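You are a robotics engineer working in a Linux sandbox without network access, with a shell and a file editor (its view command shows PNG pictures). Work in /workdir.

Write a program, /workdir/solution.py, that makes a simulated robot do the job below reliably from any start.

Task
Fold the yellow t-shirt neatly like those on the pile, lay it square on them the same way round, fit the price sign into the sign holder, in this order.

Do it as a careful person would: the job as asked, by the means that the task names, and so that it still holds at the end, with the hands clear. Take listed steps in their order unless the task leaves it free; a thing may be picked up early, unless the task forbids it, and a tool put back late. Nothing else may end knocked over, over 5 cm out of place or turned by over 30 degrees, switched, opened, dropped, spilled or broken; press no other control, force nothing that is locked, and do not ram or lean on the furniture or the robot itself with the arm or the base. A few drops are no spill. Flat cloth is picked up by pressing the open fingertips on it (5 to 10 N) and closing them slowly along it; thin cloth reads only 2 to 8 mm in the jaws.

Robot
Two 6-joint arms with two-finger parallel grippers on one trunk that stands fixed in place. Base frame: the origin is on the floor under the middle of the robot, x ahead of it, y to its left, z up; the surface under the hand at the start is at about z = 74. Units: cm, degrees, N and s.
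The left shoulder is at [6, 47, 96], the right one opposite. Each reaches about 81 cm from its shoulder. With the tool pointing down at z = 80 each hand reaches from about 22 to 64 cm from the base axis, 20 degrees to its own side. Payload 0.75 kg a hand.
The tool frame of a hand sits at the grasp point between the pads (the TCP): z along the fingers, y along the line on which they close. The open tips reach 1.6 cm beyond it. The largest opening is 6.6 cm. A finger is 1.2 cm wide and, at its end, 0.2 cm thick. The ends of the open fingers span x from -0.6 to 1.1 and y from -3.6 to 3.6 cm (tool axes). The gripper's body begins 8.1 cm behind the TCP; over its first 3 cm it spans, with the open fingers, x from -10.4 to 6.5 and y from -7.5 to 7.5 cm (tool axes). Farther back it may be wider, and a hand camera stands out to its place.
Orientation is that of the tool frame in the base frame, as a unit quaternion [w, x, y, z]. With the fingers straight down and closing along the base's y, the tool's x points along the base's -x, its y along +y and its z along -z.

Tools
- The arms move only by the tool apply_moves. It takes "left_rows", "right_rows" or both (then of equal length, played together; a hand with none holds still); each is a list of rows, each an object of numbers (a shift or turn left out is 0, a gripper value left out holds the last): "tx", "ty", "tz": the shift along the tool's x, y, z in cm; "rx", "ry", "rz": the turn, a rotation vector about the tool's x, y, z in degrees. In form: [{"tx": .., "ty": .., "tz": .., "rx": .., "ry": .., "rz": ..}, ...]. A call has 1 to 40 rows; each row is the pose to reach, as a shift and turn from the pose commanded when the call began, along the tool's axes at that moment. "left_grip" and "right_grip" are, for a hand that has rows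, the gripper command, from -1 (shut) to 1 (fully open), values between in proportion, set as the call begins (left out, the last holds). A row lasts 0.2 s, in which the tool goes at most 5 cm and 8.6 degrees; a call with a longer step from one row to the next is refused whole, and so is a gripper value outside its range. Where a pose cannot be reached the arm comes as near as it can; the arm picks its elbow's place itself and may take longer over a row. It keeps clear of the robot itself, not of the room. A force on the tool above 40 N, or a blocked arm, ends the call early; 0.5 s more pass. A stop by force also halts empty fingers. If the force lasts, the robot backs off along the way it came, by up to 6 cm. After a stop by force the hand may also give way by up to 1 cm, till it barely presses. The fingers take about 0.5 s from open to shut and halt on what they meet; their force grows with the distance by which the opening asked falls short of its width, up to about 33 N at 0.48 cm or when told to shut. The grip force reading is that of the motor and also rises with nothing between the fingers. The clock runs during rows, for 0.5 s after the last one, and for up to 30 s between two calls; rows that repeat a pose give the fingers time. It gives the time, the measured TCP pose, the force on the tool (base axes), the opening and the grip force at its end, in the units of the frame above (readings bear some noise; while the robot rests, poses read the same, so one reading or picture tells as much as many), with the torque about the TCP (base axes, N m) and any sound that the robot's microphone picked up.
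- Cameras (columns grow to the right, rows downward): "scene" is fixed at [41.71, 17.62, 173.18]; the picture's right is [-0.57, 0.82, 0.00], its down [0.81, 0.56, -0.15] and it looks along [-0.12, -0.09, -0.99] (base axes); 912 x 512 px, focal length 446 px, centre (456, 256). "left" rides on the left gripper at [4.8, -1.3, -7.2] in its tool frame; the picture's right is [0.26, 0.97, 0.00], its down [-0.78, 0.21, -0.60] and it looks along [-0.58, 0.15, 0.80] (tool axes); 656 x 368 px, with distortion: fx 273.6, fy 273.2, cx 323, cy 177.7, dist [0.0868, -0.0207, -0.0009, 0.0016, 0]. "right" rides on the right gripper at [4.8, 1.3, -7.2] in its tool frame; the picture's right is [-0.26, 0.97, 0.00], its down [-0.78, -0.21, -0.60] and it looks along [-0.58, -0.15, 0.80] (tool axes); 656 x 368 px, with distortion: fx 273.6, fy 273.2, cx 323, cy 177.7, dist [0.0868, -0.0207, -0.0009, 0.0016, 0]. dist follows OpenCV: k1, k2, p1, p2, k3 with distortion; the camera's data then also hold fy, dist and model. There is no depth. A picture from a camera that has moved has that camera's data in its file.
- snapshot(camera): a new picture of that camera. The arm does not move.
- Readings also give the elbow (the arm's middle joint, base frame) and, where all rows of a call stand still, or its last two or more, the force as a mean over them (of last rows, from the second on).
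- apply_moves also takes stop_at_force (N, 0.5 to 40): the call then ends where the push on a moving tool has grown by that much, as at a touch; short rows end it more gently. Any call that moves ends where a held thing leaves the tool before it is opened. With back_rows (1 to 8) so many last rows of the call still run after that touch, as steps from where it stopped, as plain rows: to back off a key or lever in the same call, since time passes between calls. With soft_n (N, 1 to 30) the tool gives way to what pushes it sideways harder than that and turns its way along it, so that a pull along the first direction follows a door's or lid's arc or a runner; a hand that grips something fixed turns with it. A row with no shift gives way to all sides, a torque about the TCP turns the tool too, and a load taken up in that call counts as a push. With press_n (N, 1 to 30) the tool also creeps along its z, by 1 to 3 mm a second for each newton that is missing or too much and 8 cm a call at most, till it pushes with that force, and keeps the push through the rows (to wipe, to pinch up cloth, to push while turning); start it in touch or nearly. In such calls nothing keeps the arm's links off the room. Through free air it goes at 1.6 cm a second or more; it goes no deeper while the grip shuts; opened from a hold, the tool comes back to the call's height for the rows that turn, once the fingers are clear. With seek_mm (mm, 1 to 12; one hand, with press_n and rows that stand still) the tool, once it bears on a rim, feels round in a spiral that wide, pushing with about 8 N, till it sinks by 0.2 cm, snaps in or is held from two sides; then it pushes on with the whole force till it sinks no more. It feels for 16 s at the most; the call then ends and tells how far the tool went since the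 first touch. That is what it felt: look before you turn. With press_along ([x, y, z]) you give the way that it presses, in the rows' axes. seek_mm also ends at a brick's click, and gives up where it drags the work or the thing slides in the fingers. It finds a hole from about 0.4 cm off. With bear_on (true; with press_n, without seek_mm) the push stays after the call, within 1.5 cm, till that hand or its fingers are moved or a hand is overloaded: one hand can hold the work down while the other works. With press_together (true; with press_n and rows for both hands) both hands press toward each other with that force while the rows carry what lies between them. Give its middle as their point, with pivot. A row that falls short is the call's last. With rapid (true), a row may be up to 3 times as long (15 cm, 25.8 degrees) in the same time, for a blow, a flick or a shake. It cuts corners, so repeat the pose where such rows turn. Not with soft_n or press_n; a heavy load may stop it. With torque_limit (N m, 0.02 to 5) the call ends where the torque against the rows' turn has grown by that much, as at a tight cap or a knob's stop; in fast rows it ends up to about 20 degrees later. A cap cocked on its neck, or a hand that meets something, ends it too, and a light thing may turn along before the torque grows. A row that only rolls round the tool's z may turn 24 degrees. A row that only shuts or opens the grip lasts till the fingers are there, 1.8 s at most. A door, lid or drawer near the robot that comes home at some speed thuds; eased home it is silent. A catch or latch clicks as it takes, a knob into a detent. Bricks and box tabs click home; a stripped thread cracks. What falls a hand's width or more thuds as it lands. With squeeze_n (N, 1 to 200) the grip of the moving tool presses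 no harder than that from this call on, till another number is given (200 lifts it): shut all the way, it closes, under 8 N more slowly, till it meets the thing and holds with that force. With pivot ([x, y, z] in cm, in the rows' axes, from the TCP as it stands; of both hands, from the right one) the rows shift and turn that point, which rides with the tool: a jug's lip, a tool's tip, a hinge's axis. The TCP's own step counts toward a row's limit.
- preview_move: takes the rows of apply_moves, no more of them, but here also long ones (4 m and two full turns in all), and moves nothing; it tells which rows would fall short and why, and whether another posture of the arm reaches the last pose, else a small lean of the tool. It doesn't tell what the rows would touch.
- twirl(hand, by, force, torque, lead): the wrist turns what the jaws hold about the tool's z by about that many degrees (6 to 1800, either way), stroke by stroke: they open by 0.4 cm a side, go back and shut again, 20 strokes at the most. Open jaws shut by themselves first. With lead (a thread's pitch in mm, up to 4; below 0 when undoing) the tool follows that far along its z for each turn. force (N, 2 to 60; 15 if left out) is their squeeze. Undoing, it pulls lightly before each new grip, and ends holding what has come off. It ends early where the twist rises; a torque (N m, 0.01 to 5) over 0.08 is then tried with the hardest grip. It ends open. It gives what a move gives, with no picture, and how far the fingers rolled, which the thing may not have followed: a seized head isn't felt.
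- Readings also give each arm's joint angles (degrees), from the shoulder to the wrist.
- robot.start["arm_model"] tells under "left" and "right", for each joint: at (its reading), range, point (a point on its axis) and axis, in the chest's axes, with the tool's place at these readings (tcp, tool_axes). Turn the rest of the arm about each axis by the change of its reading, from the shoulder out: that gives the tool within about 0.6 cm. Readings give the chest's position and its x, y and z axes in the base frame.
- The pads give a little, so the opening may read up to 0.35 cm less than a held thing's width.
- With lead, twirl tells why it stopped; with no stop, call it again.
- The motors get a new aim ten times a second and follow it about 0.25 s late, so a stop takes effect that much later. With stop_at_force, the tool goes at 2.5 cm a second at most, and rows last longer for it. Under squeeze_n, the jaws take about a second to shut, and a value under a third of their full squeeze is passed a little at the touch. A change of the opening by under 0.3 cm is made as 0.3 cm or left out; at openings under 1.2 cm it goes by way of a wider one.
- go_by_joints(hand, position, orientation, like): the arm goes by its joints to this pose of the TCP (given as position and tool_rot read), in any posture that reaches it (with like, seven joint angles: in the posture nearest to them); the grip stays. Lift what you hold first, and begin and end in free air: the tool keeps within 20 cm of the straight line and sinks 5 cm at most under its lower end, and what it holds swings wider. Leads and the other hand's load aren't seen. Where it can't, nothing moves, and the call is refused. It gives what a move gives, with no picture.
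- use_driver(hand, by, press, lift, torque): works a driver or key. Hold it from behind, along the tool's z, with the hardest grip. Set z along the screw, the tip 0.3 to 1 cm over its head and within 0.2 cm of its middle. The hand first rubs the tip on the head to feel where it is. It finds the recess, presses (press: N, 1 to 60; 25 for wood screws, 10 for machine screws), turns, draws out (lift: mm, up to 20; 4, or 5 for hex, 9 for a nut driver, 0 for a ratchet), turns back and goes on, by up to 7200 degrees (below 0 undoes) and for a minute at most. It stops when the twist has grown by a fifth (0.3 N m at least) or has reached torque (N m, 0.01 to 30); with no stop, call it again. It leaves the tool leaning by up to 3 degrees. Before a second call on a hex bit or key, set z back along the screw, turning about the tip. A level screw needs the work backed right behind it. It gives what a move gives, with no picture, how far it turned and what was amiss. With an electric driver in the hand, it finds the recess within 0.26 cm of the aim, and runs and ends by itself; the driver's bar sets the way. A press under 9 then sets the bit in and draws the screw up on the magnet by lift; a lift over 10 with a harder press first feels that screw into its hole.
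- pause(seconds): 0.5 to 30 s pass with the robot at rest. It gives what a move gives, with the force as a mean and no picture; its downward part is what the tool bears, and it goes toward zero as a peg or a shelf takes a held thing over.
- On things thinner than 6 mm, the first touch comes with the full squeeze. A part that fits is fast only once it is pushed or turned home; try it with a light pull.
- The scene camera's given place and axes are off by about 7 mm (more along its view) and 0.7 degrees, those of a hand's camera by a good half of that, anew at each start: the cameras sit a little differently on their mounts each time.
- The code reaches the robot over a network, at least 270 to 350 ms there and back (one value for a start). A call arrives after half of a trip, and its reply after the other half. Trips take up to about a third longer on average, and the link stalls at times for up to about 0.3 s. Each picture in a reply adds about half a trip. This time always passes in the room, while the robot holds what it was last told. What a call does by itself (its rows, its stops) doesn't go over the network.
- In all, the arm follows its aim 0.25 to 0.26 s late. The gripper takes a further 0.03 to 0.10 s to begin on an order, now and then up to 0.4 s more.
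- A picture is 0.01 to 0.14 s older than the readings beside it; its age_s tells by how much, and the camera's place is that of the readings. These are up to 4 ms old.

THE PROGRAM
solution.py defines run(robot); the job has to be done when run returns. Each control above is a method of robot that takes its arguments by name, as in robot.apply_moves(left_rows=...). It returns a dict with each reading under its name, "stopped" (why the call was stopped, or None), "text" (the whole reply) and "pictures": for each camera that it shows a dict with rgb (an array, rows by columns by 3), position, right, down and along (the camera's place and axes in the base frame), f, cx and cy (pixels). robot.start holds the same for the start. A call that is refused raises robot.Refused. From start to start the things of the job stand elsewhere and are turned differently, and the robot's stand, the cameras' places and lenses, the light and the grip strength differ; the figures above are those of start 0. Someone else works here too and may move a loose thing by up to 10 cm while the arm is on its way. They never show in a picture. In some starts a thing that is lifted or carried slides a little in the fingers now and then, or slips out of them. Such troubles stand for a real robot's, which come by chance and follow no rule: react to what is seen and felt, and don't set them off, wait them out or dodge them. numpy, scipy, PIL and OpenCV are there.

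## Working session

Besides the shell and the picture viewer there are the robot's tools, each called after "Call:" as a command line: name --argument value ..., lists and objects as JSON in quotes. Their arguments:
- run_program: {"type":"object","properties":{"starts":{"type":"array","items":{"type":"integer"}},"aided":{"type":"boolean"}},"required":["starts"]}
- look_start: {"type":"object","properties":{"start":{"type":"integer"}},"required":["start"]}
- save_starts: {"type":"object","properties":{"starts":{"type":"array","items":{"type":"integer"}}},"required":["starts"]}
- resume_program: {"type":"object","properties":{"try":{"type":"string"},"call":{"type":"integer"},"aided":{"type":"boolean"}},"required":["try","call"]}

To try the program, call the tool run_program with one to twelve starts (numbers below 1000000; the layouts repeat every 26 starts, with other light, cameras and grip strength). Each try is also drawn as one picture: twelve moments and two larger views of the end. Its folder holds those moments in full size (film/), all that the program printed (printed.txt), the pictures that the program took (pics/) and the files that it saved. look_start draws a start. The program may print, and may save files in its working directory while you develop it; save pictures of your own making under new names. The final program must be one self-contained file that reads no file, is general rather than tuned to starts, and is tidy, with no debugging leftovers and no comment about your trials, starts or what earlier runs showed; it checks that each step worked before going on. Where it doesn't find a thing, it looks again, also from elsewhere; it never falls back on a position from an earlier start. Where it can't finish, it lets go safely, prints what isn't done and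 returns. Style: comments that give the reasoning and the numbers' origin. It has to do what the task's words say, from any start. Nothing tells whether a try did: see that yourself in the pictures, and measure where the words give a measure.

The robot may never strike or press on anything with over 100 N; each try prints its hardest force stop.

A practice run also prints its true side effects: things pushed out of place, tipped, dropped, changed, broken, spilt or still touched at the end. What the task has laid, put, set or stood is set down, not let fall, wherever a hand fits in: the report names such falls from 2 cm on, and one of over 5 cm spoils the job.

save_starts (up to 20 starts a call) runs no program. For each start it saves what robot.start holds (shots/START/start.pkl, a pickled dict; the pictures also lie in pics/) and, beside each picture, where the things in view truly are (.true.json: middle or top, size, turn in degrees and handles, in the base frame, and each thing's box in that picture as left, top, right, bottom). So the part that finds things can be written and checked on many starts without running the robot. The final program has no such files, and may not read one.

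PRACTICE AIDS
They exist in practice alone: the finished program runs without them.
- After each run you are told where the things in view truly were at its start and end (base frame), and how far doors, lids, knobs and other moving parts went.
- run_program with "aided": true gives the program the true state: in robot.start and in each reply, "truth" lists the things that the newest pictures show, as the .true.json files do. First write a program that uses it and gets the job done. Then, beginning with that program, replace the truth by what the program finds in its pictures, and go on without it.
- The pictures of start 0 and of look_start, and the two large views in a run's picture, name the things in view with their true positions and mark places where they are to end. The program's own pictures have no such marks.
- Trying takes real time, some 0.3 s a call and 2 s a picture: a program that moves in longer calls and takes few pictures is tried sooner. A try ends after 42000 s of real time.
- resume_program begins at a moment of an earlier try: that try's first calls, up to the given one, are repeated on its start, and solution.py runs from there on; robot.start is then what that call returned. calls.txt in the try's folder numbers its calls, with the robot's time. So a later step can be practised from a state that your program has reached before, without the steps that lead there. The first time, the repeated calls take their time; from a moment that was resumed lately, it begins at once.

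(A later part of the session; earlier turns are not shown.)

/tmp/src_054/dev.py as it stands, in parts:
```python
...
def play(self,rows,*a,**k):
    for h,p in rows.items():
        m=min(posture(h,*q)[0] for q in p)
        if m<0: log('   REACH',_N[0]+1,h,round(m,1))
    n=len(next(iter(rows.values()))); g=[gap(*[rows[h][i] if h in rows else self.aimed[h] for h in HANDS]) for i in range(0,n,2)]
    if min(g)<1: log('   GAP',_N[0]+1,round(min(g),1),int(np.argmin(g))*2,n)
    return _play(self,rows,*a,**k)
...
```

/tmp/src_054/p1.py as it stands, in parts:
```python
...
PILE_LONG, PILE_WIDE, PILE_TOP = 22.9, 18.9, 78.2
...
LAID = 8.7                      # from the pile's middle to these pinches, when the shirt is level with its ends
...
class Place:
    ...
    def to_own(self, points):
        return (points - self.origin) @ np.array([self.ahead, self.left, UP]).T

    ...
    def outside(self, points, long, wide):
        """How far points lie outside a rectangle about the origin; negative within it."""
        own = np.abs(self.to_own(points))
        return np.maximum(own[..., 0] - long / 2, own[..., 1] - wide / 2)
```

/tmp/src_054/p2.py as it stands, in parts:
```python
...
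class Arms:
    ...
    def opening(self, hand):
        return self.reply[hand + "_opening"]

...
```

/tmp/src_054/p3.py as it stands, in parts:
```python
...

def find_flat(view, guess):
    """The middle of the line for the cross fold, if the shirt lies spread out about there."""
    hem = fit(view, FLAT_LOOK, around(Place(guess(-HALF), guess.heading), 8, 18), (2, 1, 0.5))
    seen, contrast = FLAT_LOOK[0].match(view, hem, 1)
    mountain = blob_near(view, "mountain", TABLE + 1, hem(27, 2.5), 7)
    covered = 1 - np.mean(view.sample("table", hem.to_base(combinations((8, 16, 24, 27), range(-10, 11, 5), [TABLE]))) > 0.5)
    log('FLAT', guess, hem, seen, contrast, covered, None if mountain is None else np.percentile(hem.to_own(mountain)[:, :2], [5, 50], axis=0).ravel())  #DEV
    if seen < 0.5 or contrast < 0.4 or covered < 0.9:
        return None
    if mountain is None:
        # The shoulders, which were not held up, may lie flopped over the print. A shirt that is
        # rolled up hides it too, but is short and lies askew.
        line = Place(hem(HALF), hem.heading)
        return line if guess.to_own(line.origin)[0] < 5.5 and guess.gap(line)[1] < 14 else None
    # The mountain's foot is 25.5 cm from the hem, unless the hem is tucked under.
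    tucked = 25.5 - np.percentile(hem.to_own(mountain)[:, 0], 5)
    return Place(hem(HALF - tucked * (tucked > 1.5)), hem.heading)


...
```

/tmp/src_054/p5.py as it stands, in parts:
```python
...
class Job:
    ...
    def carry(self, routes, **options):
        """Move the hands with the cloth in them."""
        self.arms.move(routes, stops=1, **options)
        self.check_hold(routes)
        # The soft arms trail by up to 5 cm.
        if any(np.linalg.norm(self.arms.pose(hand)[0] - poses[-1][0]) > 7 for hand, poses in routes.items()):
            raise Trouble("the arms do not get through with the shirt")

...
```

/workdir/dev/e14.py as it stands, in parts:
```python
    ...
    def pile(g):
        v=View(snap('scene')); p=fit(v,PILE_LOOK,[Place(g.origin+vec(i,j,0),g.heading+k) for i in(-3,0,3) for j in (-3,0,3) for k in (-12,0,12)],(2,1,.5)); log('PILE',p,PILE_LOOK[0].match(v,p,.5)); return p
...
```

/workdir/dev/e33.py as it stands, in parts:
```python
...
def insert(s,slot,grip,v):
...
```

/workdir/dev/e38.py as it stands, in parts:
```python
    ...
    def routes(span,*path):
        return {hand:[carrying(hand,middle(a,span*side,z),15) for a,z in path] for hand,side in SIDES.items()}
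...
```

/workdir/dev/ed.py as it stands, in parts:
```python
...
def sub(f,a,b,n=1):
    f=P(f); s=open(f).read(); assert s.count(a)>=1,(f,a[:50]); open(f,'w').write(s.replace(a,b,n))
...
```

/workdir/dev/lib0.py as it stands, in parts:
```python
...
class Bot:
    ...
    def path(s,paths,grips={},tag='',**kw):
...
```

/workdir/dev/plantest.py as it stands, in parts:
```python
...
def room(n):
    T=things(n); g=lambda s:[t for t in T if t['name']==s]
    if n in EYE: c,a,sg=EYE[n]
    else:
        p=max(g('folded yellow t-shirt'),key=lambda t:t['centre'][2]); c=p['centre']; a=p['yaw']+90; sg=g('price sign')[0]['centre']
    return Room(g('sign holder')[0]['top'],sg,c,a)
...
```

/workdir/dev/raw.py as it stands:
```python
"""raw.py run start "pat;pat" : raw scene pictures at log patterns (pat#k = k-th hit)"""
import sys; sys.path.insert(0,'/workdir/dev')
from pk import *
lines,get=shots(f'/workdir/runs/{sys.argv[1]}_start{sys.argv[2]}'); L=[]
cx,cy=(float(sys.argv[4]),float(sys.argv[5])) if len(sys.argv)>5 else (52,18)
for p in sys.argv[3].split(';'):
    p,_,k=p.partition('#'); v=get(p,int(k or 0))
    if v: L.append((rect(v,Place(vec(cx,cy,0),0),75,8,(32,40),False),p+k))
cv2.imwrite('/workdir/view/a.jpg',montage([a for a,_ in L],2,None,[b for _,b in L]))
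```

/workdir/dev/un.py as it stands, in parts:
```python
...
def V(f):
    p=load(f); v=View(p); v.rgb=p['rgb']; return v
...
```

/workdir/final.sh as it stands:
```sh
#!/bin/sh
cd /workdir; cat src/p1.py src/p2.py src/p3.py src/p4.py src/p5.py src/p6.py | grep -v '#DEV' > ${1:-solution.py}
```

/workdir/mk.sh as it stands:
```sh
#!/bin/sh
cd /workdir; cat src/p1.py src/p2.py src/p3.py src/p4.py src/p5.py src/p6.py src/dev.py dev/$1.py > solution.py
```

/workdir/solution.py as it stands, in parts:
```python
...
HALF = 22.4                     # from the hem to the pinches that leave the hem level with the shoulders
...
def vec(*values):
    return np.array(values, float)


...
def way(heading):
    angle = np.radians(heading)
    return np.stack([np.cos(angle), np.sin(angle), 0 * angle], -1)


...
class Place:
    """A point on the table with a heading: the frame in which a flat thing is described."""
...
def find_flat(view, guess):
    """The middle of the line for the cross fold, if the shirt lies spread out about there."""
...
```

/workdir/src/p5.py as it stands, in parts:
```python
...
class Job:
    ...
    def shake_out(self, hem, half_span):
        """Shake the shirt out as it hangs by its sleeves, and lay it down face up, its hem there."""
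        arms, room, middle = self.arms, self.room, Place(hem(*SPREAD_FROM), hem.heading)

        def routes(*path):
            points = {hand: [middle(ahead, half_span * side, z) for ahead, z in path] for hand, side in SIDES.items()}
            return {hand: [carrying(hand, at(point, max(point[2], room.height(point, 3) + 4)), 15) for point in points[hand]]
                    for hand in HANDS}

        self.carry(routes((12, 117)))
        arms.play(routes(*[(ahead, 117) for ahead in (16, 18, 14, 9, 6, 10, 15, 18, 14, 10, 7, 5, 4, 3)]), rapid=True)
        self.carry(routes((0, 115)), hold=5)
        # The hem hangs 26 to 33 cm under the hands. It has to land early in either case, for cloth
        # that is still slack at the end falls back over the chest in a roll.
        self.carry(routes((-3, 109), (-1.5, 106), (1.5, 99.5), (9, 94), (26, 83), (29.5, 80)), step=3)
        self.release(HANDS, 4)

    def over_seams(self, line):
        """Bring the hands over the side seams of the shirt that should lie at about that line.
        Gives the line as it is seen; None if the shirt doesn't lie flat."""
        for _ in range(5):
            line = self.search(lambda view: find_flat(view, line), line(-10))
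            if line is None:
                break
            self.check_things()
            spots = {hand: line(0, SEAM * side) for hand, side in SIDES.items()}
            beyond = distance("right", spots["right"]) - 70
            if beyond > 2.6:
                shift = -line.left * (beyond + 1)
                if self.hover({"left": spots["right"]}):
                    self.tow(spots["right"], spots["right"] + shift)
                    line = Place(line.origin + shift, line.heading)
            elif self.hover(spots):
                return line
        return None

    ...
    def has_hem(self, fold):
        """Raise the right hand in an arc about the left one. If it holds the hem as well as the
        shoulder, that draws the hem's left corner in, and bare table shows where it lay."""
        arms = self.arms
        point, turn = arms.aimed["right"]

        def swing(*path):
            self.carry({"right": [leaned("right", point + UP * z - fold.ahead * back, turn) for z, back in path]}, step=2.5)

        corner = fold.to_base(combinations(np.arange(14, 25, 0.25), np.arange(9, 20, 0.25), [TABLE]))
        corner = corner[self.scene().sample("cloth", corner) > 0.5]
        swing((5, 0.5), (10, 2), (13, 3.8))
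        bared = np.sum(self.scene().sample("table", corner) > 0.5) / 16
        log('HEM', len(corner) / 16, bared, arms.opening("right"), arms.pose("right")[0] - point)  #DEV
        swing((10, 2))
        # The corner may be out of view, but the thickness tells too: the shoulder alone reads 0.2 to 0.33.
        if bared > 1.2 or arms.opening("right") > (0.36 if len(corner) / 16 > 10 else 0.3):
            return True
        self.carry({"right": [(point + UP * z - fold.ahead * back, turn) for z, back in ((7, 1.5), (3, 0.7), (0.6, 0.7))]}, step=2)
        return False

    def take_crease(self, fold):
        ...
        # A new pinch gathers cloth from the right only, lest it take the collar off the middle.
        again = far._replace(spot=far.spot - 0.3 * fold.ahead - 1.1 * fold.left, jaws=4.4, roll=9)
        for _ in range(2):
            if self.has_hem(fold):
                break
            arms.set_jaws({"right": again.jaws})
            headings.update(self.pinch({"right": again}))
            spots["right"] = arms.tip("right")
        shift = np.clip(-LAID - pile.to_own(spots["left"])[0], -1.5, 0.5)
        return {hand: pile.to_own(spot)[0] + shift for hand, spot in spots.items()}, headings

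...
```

Call:
resume_program --try "054_start314" --call 82 --aided true

```text
start 314: the program ran to its end; ended at 199 s after 20 calls; force stops 0; side effects: fair pile was pushed out of place; fair tee is still touched; picture: runs/056_start314/film.png
truly, at the start (base frame, cm): yellow t-shirt middle [53.9, 14.6, 77.2], its own corners (two of the hem, then the upper outer ends) [[45.9, 12.1, 74.2], [52.5, 14.8, 74.2], [60.0, 5.0, 74.1], [47.2, 21.2, 74.1]], the middle of its top edge [61.9, 13.2, 74.5], 19% lying open; price sign middle [37.7, -30.6, 76.5], turned -76.0 degrees; sign holder top [33.5, -19.0, 74.6], turned -90.0 degrees; folded yellow t-shirt middle [55.6, -19.7, 77.1], turned -88.0 degrees; folded yellow t-shirt middle [55.5, -19.4, 75.0], turned -91.0 degrees
truly, at the end (base frame, cm): yellow t-shirt middle [38.8, 28.6, 104.3], its own corners (two of the hem, then the upper outer ends) [[52.6, 32.5, 83.8], [23.2, 25.4, 85.1], [16.2, 21.0, 115.1], [60.2, 33.7, 114.3]], the middle of its top edge [39.1, 27.3, 106.5], 15% lying open; price sign middle [37.7, -30.6, 76.5], turned -76.0 degrees; sign holder top [33.5, -19.0, 74.6], turned -90.0 degrees; cinnamon tin middle [65.0, 40.0, 76.3], turned -90.0 degrees; chocolate pack middle [65.0, 45.5, 76.5], turned 0.0 degrees; chocolate cup middle [65.0, 52.5, 76.6], turned -90.0 degrees; striped napkin middle [45.9, 51.3, 76.5], its own corners [[38.1, 52.8, 74.1], [42.0, 45.0, 74.2], [41.5, 42.2, 74.1], [56.1, 55.6, 75.0]], 19% lying open
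start [[8.0, 3.0, 94.0], [11.0, -1.0, 105.0], [17.0, 2.0, 107.0]] [0.29, 0.24] None
shake [[-3.0, 3.0, 93.0], [-1.0, -2.0, 104.0], [3.0, 2.0, 107.0]] [0.29, 0.24] None
shake [[1.0, 16.0, 84.0], [-3.0, -14.0, 85.0], [1.0, 2.0, 106.0]] [0.29, 0.24] None
slack shake [[-0.0, 16.0, 81.0], [-2.0, -15.0, 83.0], [0.0, 1.0, 101.0]] [0.29, 0.24] None
jerks [[14.0, 20.0, 83.0], [10.0, -11.0, 81.0], [13.0, 3.0, 100.0]] [0.29, 0.24] None
shake [[-0.0, 16.0, 84.0], [-3.0, -14.0, 85.0], [0.0, 2.0, 106.0]] [0.29, 0.24] None
```

```bash
cd /workdir && ./mk.sh e31; cat > /tmp/ff.py <<'E'
import sys; sys.path.insert(0,'/workdir/dev')
from un import *
import solution
solution.log=lambda *a: print(*a)
find_flat.__globals__['log']=print
h=-70.5; mid=Place(vec(41.1,15.8,0)-12*way(h),h); hem=Place(mid(1,2.5),h)
print(find_flat(V('/workdir/runs/054_start314/pics/110_scene.png'),Place(hem(HALF),h)))
E
python3 /tmp/ff.py; grep -H "^FLAT (" runs/046_*/log.txt runs/048_*/log.txt runs/050_*/log.txt runs/053_*/log.txt runs/043_*/log.txt | sed 's/runs.//; s/.log.txt:FLAT//' | cut -c1-150; ./final.sh
```

```text
FLAT <pk.Place object at 0x7f29a2980190> <pk.Place object at 0x7f29a26b1470> 1.0 0.5281216 0.9 [24.49205334 -1.26636301 26.78993363  0.43920042]
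<pk.Place object at 0x7f29b5424c20>
046_start210 (55.8 17.1 h-50.0) (45.1 30.7 h-51.7) 0.54 0.52245176 0.8 [20.1  -0.17 21.3   1.55]
046_start210 (55.8 17.1 h-50.0) (41.3 35.6 h-54.6) 0.75 0.7332194 1.0 [26.81  2.38 28.32  4.12]
046_start212 (58.8 20.1 h-50.0) (43.6 37.2 h-51.9) 1.0 0.79265624 1.0 [25.4   0.77 26.51  2.34]
046_start213 (57.1 18.8 h-40.0) (38.1 33.5 h-38.5) 1.0 0.6558953 0.95 [24.52 -0.62 25.46  1.02]
046_start216 (51.8 18.2 h-20.0) (30.0 26.2 h-23.8) 0.71 0.9215004 1.0 [25.77  1.59 26.9   3.23]
046_start217 (55.6 17.1 h-55.0) (42.5 36.4 h-58.8) 1.0 0.6705177 0.95 [26.09  1.16 27.23  2.68]
046_start221 (53.2 15.1 h-60.0) (46.8 31.6 h-65.0) 0.94 0.87906617 1.0 [25.42  0.51 26.31  2.07]
046_start224 (54.1 21.8 h-40.0) (33.8 36.3 h-42.8) 1.0 0.665041 1.0 [25.77  1.88 26.95  3.62]
046_start225 (58.8 18.1 h-50.0) (45.9 37.7 h-55.4) 1.0 0.62119496 1.0 [26.57 -0.04 27.39  1.82]
046_start226 (61.1 17.8 h-40.0) (40.9 31.2 h-41.5) 1.0 0.4384279 1.0 [25.8   2.07 27.07  3.75]
046_start227 (55.6 16.1 h-55.0) (41.7 34.4 h-58.6) 1.0 0.686209 1.0 [26.25  1.46 27.28  3.1 ]
046_start231 (60.1 17.8 h-40.0) (43.3 31.5 h-45.2) 1.0 0.66696554 1.0 [25.03  1.66 26.28  3.42]
046_start233 (60.1 16.8 h-40.0) (43.9 31.1 h-43.7) 1.0 0.7146001 1.0 [25.44  1.4  26.32  2.94]
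048_start246 (51.8 22.2 h-20.0) (28.9 29.9 h-21.9) 0.82 0.69091284 1.0 [26.    1.19 27.25  2.91]
048_start246 (51.8 22.2 h-20.0) (32.3 27.0 h-12.5) 0.92 0.6792716 0.95 [26.4  -0.31 27.49  1.49]
048_start247 (51.8 14.0 h-65.0) (44.2 33.3 h-86.0) 1.0 0.43956807 0.95 None
048_start247 (51.8 14.0 h-65.0) (47.8 33.6 h-86.5) 0.83 0.34470302 0.95 None
048_start247 (51.8 14.0 h-65.0) (44.4 33.9 h-81.0) 1.0 0.38371855 0.95 None
048_start247 (51.8 14.0 h-65.0) (48.5 33.6 h-86.6) 0.87 0.33334684 0.95 None
048_start247 (51.8 14.0 h-65.0) (45.8 32.0 h-82.7) 1.0 0.4041309 0.9 None
048_start247 (51.8 14.0 h-65.0) (48.3 32.5 h-83.4) 0.9 0.3468848 0.95 None
048_start247 (51.8 14.0 h-65.0) (45.4 31.9 h-79.6) 1.0 0.40982032 0.9 None
048_start247 (51.8 14.0 h-65.0) (48.7 31.9 h-82.4) 0.94 0.34093714 0.9 None
048_start247 (51.8 14.0 h-65.0) (46.6 30.3 h-80.2) 1.0 0.4183609 0.9 None
048_start247 (51.8 14.0 h-65.0) (46.6 30.2 h-80.2) 0.86 0.41214937 0.95 None
048_start247 (51.8 14.0 h-65.0) (48.1 29.6 h-82.6) 1.0 0.44757038 0.95 [30.67 -1.59 33.05 -0.32]
048_start249 (55.8 20.1 h-50.0) (42.2 37.6 h-53.7) 1.0 0.74962234 0.95 [25.75  1.21 26.94  2.88]
048_start250 (55.0 21.0 h-45.0) (38.4 37.8 h-50.0) 1.0 0.66146857 1.0 [26.44  1.54 27.72  3.28]
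048_start250 (55.0 21.0 h-45.0) (39.2 36.1 h-44.0) 1.0 0.6302252 1.0 [26.15 -0.26 27.17  1.68]
048_start251 (60.0 17.0 h-45.0) (44.3 33.1 h-49.6) 1.0 0.6894776 0.95 [25.5   1.31 26.7   2.99]
048_start251 (60.0 17.0 h-45.0) (43.1 32.9 h-44.2) 1.0 0.54080397 1.0 [26.59  0.5  27.08  2.66]
048_start253 (55.8 16.1 h-50.0) (40.0 33.9 h-55.4) 1.0 0.6865354 1.0 [26.25  1.73 27.23  3.38]
048_start253 (55.8 16.1 h-50.0) (42.9 35.9 h-56.6) 1.0 0.67591864 1.0 None
048_start256 (54.2 17.0 h-60.0) (43.2 37.4 h-64.8) 1.0 0.6504348 0.95 [25.55  1.61 26.81  3.4 ]
048_start256 (54.2 17.0 h-60.0) (44.1 37.5 h-66.5) 0.99 0.6177377 1.0 None
048_start259 (60.0 17.0 h-45.0) (45.2 32.9 h-47.5) 1.0 0.6428259 1.0 [25.71  0.22 26.81  1.9 ]
048_start259 (60.0 17.0 h-45.0) (44.7 33.7 h-46.4) 1.0 0.63055795 1.0 None
048_start261 (56.8 18.1 h-50.0) (44.6 35.1 h-53.3) 0.94 0.7610735 0.95 [26.02  1.3  27.22  3.01]
048_start261 (56.8 18.1 h-50.0) (43.5 34.5 h-49.8) 0.96 0.62277365 1.0 None
048_start268 (51.8 18.2 h-20.0) (30.2 26.6 h-21.5) 1.0 0.6647 1.0 [25.85  0.27 27.09  2.05]
048_start268 (51.8 18.2 h-20.0) (32.2 25.5 h-17.6) 1.0 0.6668644 1.0 [26.15  0.24 27.1   2.16]
048_start270 (54.6 21.1 h-55.0) (41.8 40.4 h-60.4) 1.0 0.6820776 1.0 [26.76  1.16 27.91  2.87]
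048_start270 (54.6 21.1 h-55.0) (41.4 41.5 h-62.4) 1.0 0.6412492 1.0 [26.78  1.2  27.22  3.08]
048_start287 (55.6 17.1 h-55.0) (45.2 35.9 h-62.2) 1.0 0.7337156 1.0 None
048_start287 (55.6 17.1 h-55.0) (45.1 36.3 h-59.6) 0.99 0.6593738 1.0 None
050_start157 (55.6 18.1 h-55.0) (44.6 37.0 h-60.8) 1.0 0.80691177 1.0 [25.61  0.18 26.4   1.48]
050_start157 (55.6 18.1 h-55.0) (43.7 35.8 h-58.7) 1.0 0.7260117 1.0 None
050_start175 (56.0 17.0 h-45.0) (44.3 18.9 h-3.6) 0.8 0.29781803 0.6 None
050_start175 (56.0 17.0 h-45.0) (55.1 24.0 h-49.6) 1.0 0.21015908 0.4 None
050_start224 (54.1 21.8 h-40.0) (33.8 36.3 h-42.9) 1.0 0.68050665 1.0 [25.71  1.75 26.86  3.54]
050_start235 (55.6 18.1 h-55.0) (46.1 35.4 h-61.4) 1.0 0.8527025 0.95 [25.56  1.03 26.76  2.65]
050_start235 (55.6 18.1 h-55.0) (45.2 37.6 h-58.2) 1.0 0.67308974 0.95 None
050_start243 (57.0 18.0 h-45.0) (40.7 34.2 h-48.4) 1.0 0.6641701 1.0 [26.29  0.93 27.36  2.46]
050_start244 (54.6 21.1 h-55.0) (41.2 41.2 h-61.4) 1.0 0.6890337 0.95 [25.9   1.69 27.12  3.41]
050_start253 (55.8 16.1 h-50.0) (39.8 33.9 h-54.8) 1.0 0.6662037 1.0 [25.29  1.85 26.59  3.63]
050_start287 (55.6 17.1 h-55.0) (45.0 35.7 h-59.0) 1.0 0.74592716 1.0 None
050_start302 (50.6 23.6 h-15.0) (27.4 26.1 h-11.8) 1.0 0.65318596 1.0 [25.15  1.18 26.18  2.82]
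050_start304 (61.1 17.8 h-40.0) (41.9 31.7 h-41.1) 1.0 0.4927573 1.0 [25.56  1.58 26.75  3.22]
050_start305 (58.0 17.0 h-45.0) (41.5 34.4 h-47.9) 1.0 0.5748888 1.0 [26.87 -0.32 27.75  1.2 ]
050_start310 (51.8 21.1 h-50.0) (37.2 39.5 h-54.6) 0.82 0.71570307 1.0 [26.41  1.42 27.58  3.04]
053_start210 (53.8 16.2 h-20.0) (32.5 22.6 h-22.7) 0.54 0.65639293 1.0 [24.84  1.23 25.93  2.9 ]
053_start210 (53.8 16.2 h-20.0) (31.7 23.6 h-21.7) 0.48 0.7347434 1.0 [25.46  1.25 26.85  2.98]
053_start210 (53.8 16.2 h-20.0) (31.1 23.9 h-22.2) 0.83 0.4965585 1.0 [24.92  2.89 26.24  4.36]
053_start212 (56.0 22.0 h-45.0) (36.8 38.0 h-48.3) 1.0 0.49898428 0.95 [25.58  1.9  26.71  3.55]
053_start231 (60.1 17.8 h-40.0) (42.9 32.6 h-44.0) 1.0 0.62004304 1.0 [25.46  0.58 26.63  2.18]
053_start233 (60.0 17.0 h-45.0) (43.6 32.6 h-47.8) 1.0 0.7243286 0.95 [25.61  1.22 26.89  2.93]
053_start235 (55.6 18.1 h-55.0) (43.9 36.9 h-60.7) 1.0 0.7981164 1.0 [25.86  0.75 26.88  2.35]
053_start242 (53.1 17.6 h-35.0) (33.1 30.7 h-36.6) 1.0 0.69851583 1.0 [26.    1.12 27.22  2.68]
053_start244 (54.6 21.1 h-55.0) (42.0 41.3 h-60.0) 1.0 0.7254221 1.0 [26.08  1.35 27.36  3.1 ]
053_start246 (51.8 22.2 h-20.0) (29.5 30.1 h-23.6) 0.84 0.6823252 1.0 [25.63  1.42 26.89  3.15]
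053_start249 (55.8 20.1 h-50.0) (39.0 36.2 h-30.7) 0.95 0.72359234 1.0 None
053_start249 (55.8 20.1 h-50.0) (39.5 37.3 h-32.2) 0.84 0.60560703 0.95 None
053_start302 (53.1 22.6 h-35.0) (33.3 36.0 h-38.0) 1.0 0.6635299 1.0 [26.28  1.48 26.68  3.7 ]
053_start304 (57.2 19.0 h-60.0) (44.3 40.3 h-60.1) 1.0 0.6440925 1.0 [25.81  0.24 26.73  1.9 ]
053_start305 (56.8 16.1 h-50.0) (42.3 35.5 h-54.8) 1.0 0.6338489 1.0 [24.66 -0.01 25.14  1.23]
043_start157 (55.6 18.1 h-55.0) (45.1 37.1 h-62.6) 1.0 0.77712584 1.0 [25.42  0.62 26.33  2.18]
043_start158 (52.2 15.0 h-5.0) (28.5 17.0 h-5.1) 0.96 0.68144274 1.0 [25.   -0.56 26.17  1.15]
043_start160 (58.1 20.6 h-35.0) (37.1 32.5 h-35.0) 1.0 0.6798258 1.0 [25.87  1.33 26.69  2.19]
043_start161 (58.0 18.0 h-45.0) (39.7 29.3 h-42.2) 1.0 0.6860223 0.95 [25.95  1.31 27.23  3.  ]
043_start169 (51.8 14.0 h-65.0) (40.5 35.9 h-67.8) 1.0 0.46915415 0.95 [25.86  1.29 27.07  3.01]
043_start172 (51.6 22.6 h-15.0) (29.4 26.8 h-12.3) 1.0 0.62529856 1.0 [25.2  -0.14 25.76  1.62]
043_start173 (61.1 16.8 h-40.0) (45.1 32.8 h-44.7) 1.0 0.6236668 1.0 [25.91  0.13 27.05  1.9 ]
043_start174 (60.1 17.8 h-40.0) (43.0 29.8 h-39.1) 1.0 0.83953166 1.0 [25.35  0.97 26.55  2.63]
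043_start175 (56.1 18.6 h-35.0) (34.5 28.9 h-34.3) 0.72 0.8585044 0.95 [25.89  1.28 26.98  3.01]
043_start180 (51.8 21.1 h-50.0) (33.9 39.4 h-51.8) 1.0 0.66490126 0.95 [25.74  1.48 26.92  3.1 ]
043_start181 (61.1 15.6 h-35.0) (43.7 28.0 h-36.7) 0.87 0.7161109 1.0 [26.44  1.35 27.7   3.06]
043_start199 (60.1 17.8 h-40.0) (44.1 31.6 h-44.4) 1.0 0.71436936 1.0 [25.68  1.39 27.05  3.15]
```

```bash
cd /workdir && ./mk.sh e31; python3 dev/raw.py 048 247 "^HEAP#0;^TIPS#1;^FLAT \(#0;^FLAT \(#2;^FLAT \(#4;^FLAT \(#8"; grep -nE "^TIPS|lift_heap|shake_out" runs/048_start247/log.txt | cut -c1-230 | head -12;  grep -nE "^TIPS|lift_heap|shake_out" runs/053_start249/log.txt | cut -c1-230 | head -12; ./final.sh
```

```text
59:TIPS 0.6 1.7
73:TIPS 10.7 1.7
91:TIPS 10.7 1.7
112:[88 shake_out t=189.4 w=1466] l [ 61.9  39.8 115.4] e[ 0.7 -0.9 -2. ] F[-4 -1 -3] o0.28 g33.3 q[33  1 89  0] | r [ 22.1  21.2 117.7] e[ 1.1 -0.5 -0.8] F[2 0 2] o0.39 g22.9 q[39  1 35  0] 
147:[116 shake_out t=246.6 w=2239] l [ 59.7  39.4 114.6] e[ 0.5 -0.3 -2.7] F[ 0  0 -3] o0.3 g32.8 q[37  1 92  0] | r [ 22.   22.  117.4] e[ 0.3 -0.1 -1.1] F[-1 -9 -4] o0.28 g33.5 q[36  0 36  0] 
184:[146 shake_out t=307.1 w=3157] l [ 60.9  39.6 114.6] e[ 0.8 -0.4 -2.7] F[ 7 -1  4] o0.32 g33.2 q[39  1 87  0] | r [ 22.3  21.9 117.8] e[ 0.6 -0.2 -0.7] F[ 0 -1  0] o0.3 g33.3 q[36  1 35  0] 
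217:[172 shake_out t=360.9 w=3917] l [ 60.9  39.7 114.8] e[ 0.8 -0.4 -2.5] F[ 7 -2  4] o0.39 g33.0 q[36  1 89  0] | r [ 22.2  22.3 116.8] e[ 0.5  0.2 -1.7] F[-1 -4 -2] o0.35 g32.6 q[36  1 35  0] 
252:[200 shake_out t=418.2 w=4693] l [ 61.4  39.8 114.8] e[ 0.9 -0.5 -2.6] F[ 3 -1  2] o0.35 g33.3 q[35  1 89  0] | r [ 22.3  22.3 116.7] e[ 0.6  0.2 -1.8] F[-2 -8 -3] o0.35 g32.7 q[36  1 36  0] 
289:[230 shake_out t=478.7 w=5589] l [ 61.5  39.9 114.4] e[ 1.  -0.4 -2.9] F[ 8 -1  4] o0.37 g33.2 q[35  1 89  0] | r [ 22.4  22.1 117.5] e[ 0.6  0.  -1. ] F[0 0 1] o0.3 g33.6 q[35  1 36  0] 
68:TIPS 0.4 1.3
82:TIPS 1.0 6.6
130:TIPS 0.9 6.6
149:[114 shake_out t=232.2 w=1217] l [ 58.4  47.7 115. ] e[ 0.8 -0.8 -2. ] F[-5 -2 -3] o0.36 g20.6 q[ 32  -3 100   0] | r [ 23.9  19.8 116.8] e[ 0.6 -0.3 -1.5] F[ 1 -4 -4] o0.24 g21.7 q[38 -2 42  0] 
```

View /workdir/view/a.jpg

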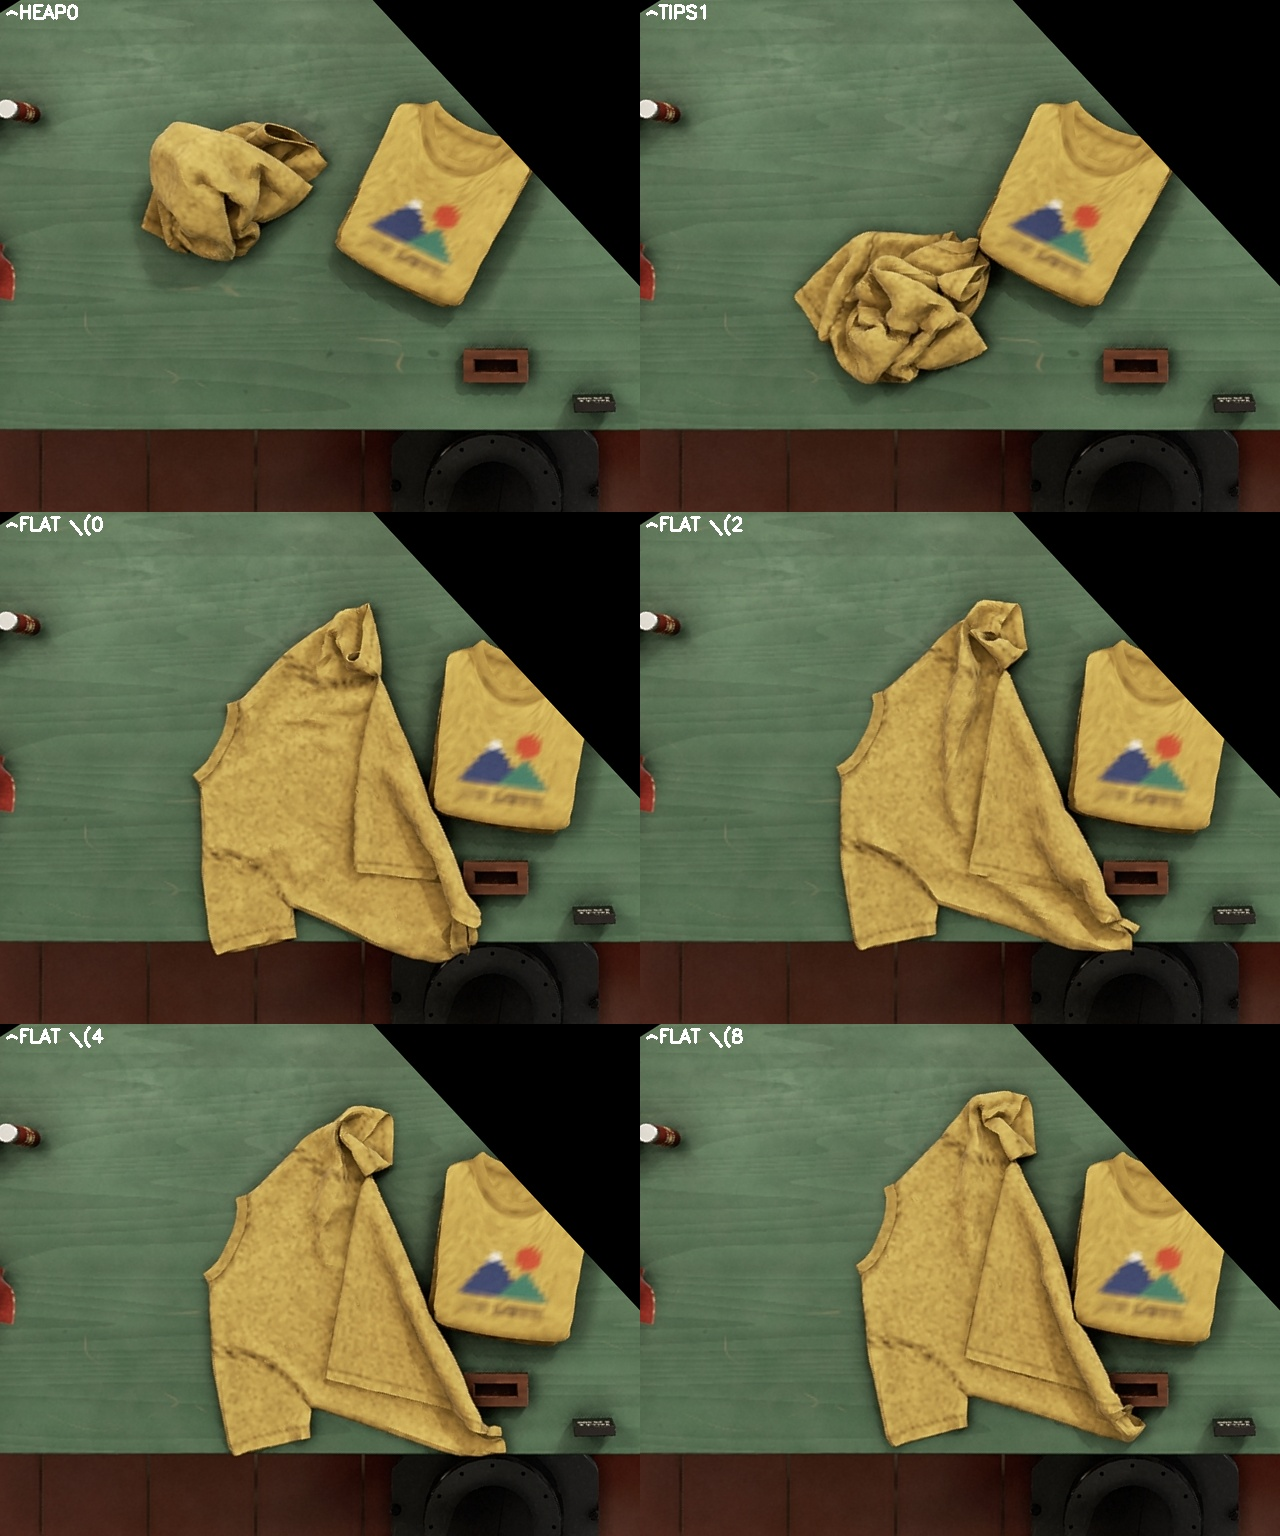

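```bash
cd /workdir && cat > /tmp/e.py <<'E'
import sys; sys.path.insert(0,'/workdir/dev')
from ed import *
sub('p5','''        self.carry(routes((12, 117)))
        arms.play(routes(*[(ahead, 117) for ahead in (16, 18, 14, 9, 6, 10, 15, 18, 14, 10, 7, 5, 4, 3)]), rapid=True)
        self.carry(routes((0, 115)), hold=5)
''','''        for _ in range(2):                        # a body that is slung over the shoulders comes off bit by bit
            self.carry(routes((12, 117)))
            arms.play(routes(*[(ahead, 117) for ahead in (16, 18, 14, 9, 6, 10, 15, 18, 14, 10, 7, 5, 4, 3)]), rapid=True)
            self.carry(routes((0, 115)), hold=5)
''')
sub('p5','find_flat(view, line)','find_flat(view, line, self.room.pile)')
sub('p3','def find_flat(view, guess):','def find_flat(view, guess, pile):')
sub('p3','''    if mountain is None:
        # The shoulders''','''    if mountain is None or pile.outside(mountain.mean(0), PILE_LONG, PILE_WIDE) < -2:      # that one is the pile's
        # The shoulders''')
sub('p5','''        # The corner may be out of view, but the thickness tells too: the shoulder alone reads 0.2 to 0.33.
        if bared > 1.2 or arms.opening("right") > (0.36 if len(corner) / 16 > 10 else 0.3):
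''','''        # The corner may be out of view or under the sleeve, but the thickness tells too: the shoulder
        # alone reads 0.2 to 0.33 cm, with the hem mostly over 0.27. A needless new pinch skews the fold.
        shows = np.all(fold.to_own(corner)[:, :2] > (19, 11), 1).sum() / 16 > 1
        if bared > 1.2 or arms.opening("right") > (0.36 if shows else 0.265):
''')
sub('p5','shift = np.clip(-LAID - pile.to_own(spots["left"])[0], -1.5, 0.5)','shift = np.clip(0.4 - LAID - pile.to_own(spots["left"])[0], -1.2, 0.8)      # the fold sags out by 0.4 cm')
E
python3 /tmp/e.py; grep -n "LAID" src/p*.py; sed -n '/^def blob_near/,/^def /p' src/p3.py; ./mk.sh e31; sed -i 's/Place(hem(HALF),h)))/Place(hem(HALF),h),find_pile(V("\/workdir\/runs\/054_start314\/pics\/085_scene.png"))))/' /tmp/ff.py; python3 /tmp/ff.py; rm -f /tmp/mock/log.txt; ERR=1 python3 dev/mock.py 19 | tail -5
```

```text
src/p1.py:43:LAID = 8.7                      # from the pile's middle to these pinches, when the shirt is level with its ends
src/p4.py:141:        for hand, along in (("right", LAID), ("left", -LAID)):
src/p5.py:603:        shift = np.clip(0.4 - LAID - pile.to_own(spots["left"])[0], -1.2, 0.8)      # the fold sags out by 0.4 cm
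def blob_near(view, colour, z, point, radius):
    """The largest patch of a colour whose middle is near a point, or None."""
    blobs = Chart.blobs(Chart.of(view, colour, z) > 0.5, 2)
    return next((blob for blob in blobs if np.linalg.norm(blob.mean(0) - at(point, 0)) < radius), None)


def find_flat(view, guess, pile):
   FIND PILE <pk.Place object at 0x7f21f23b6f90> 1.0 0.80816644
FLAT <pk.Place object at 0x7f21f254c190> <pk.Place object at 0x7f2205024c20> 1.0 0.5281216 0.9 [24.49205334 -1.26636301 26.78993363  0.43920042]
None
EXC TypeError('patch.<locals>.<lambda>() takes 2 positional arguments but 3 were given')
19 ok 104.2 ['TypeError: patch.<locals>.<lambda>() takes 2 positional arguments but 3 were given']
```

```bash
cd /workdir && grep -n "find_flat" dev/mock.py; sed -i -E 's/(find_flat[^l]*lambda) (\w+), ?(\w+):/\1 \2,\3,_p=None:/' dev/mock.py; grep -n "find_flat" dev/mock.py; rm -f /tmp/mock/log.txt; ERR=1 python3 dev/mock.py 19 | tail -5; python3 dev/lint.py solution.py | head -3; tail -3 solution.py
```

```text
36:    G['find_flat']=lambda v,g:g; G['find_doubled']=lambda v,g:g
36:    G['find_flat']=lambda v,g,_p=None:g; G['find_doubled']=lambda v,g:g
Not done: folding the t-shirt onto the pile; the shirt does not lie neatly folded and square on the pile.
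Not done: fitting the price sign; the sign does not go into the slot.
19 ok 624.4 []
unused top set() unused methods set()
run unused set() undefined {'traceback'}
cheat unused {'cloth'} undefined set()
Job.inspect=lambda s:None
Job.peek=lambda s:None
def main(robot): _run(robot)
```

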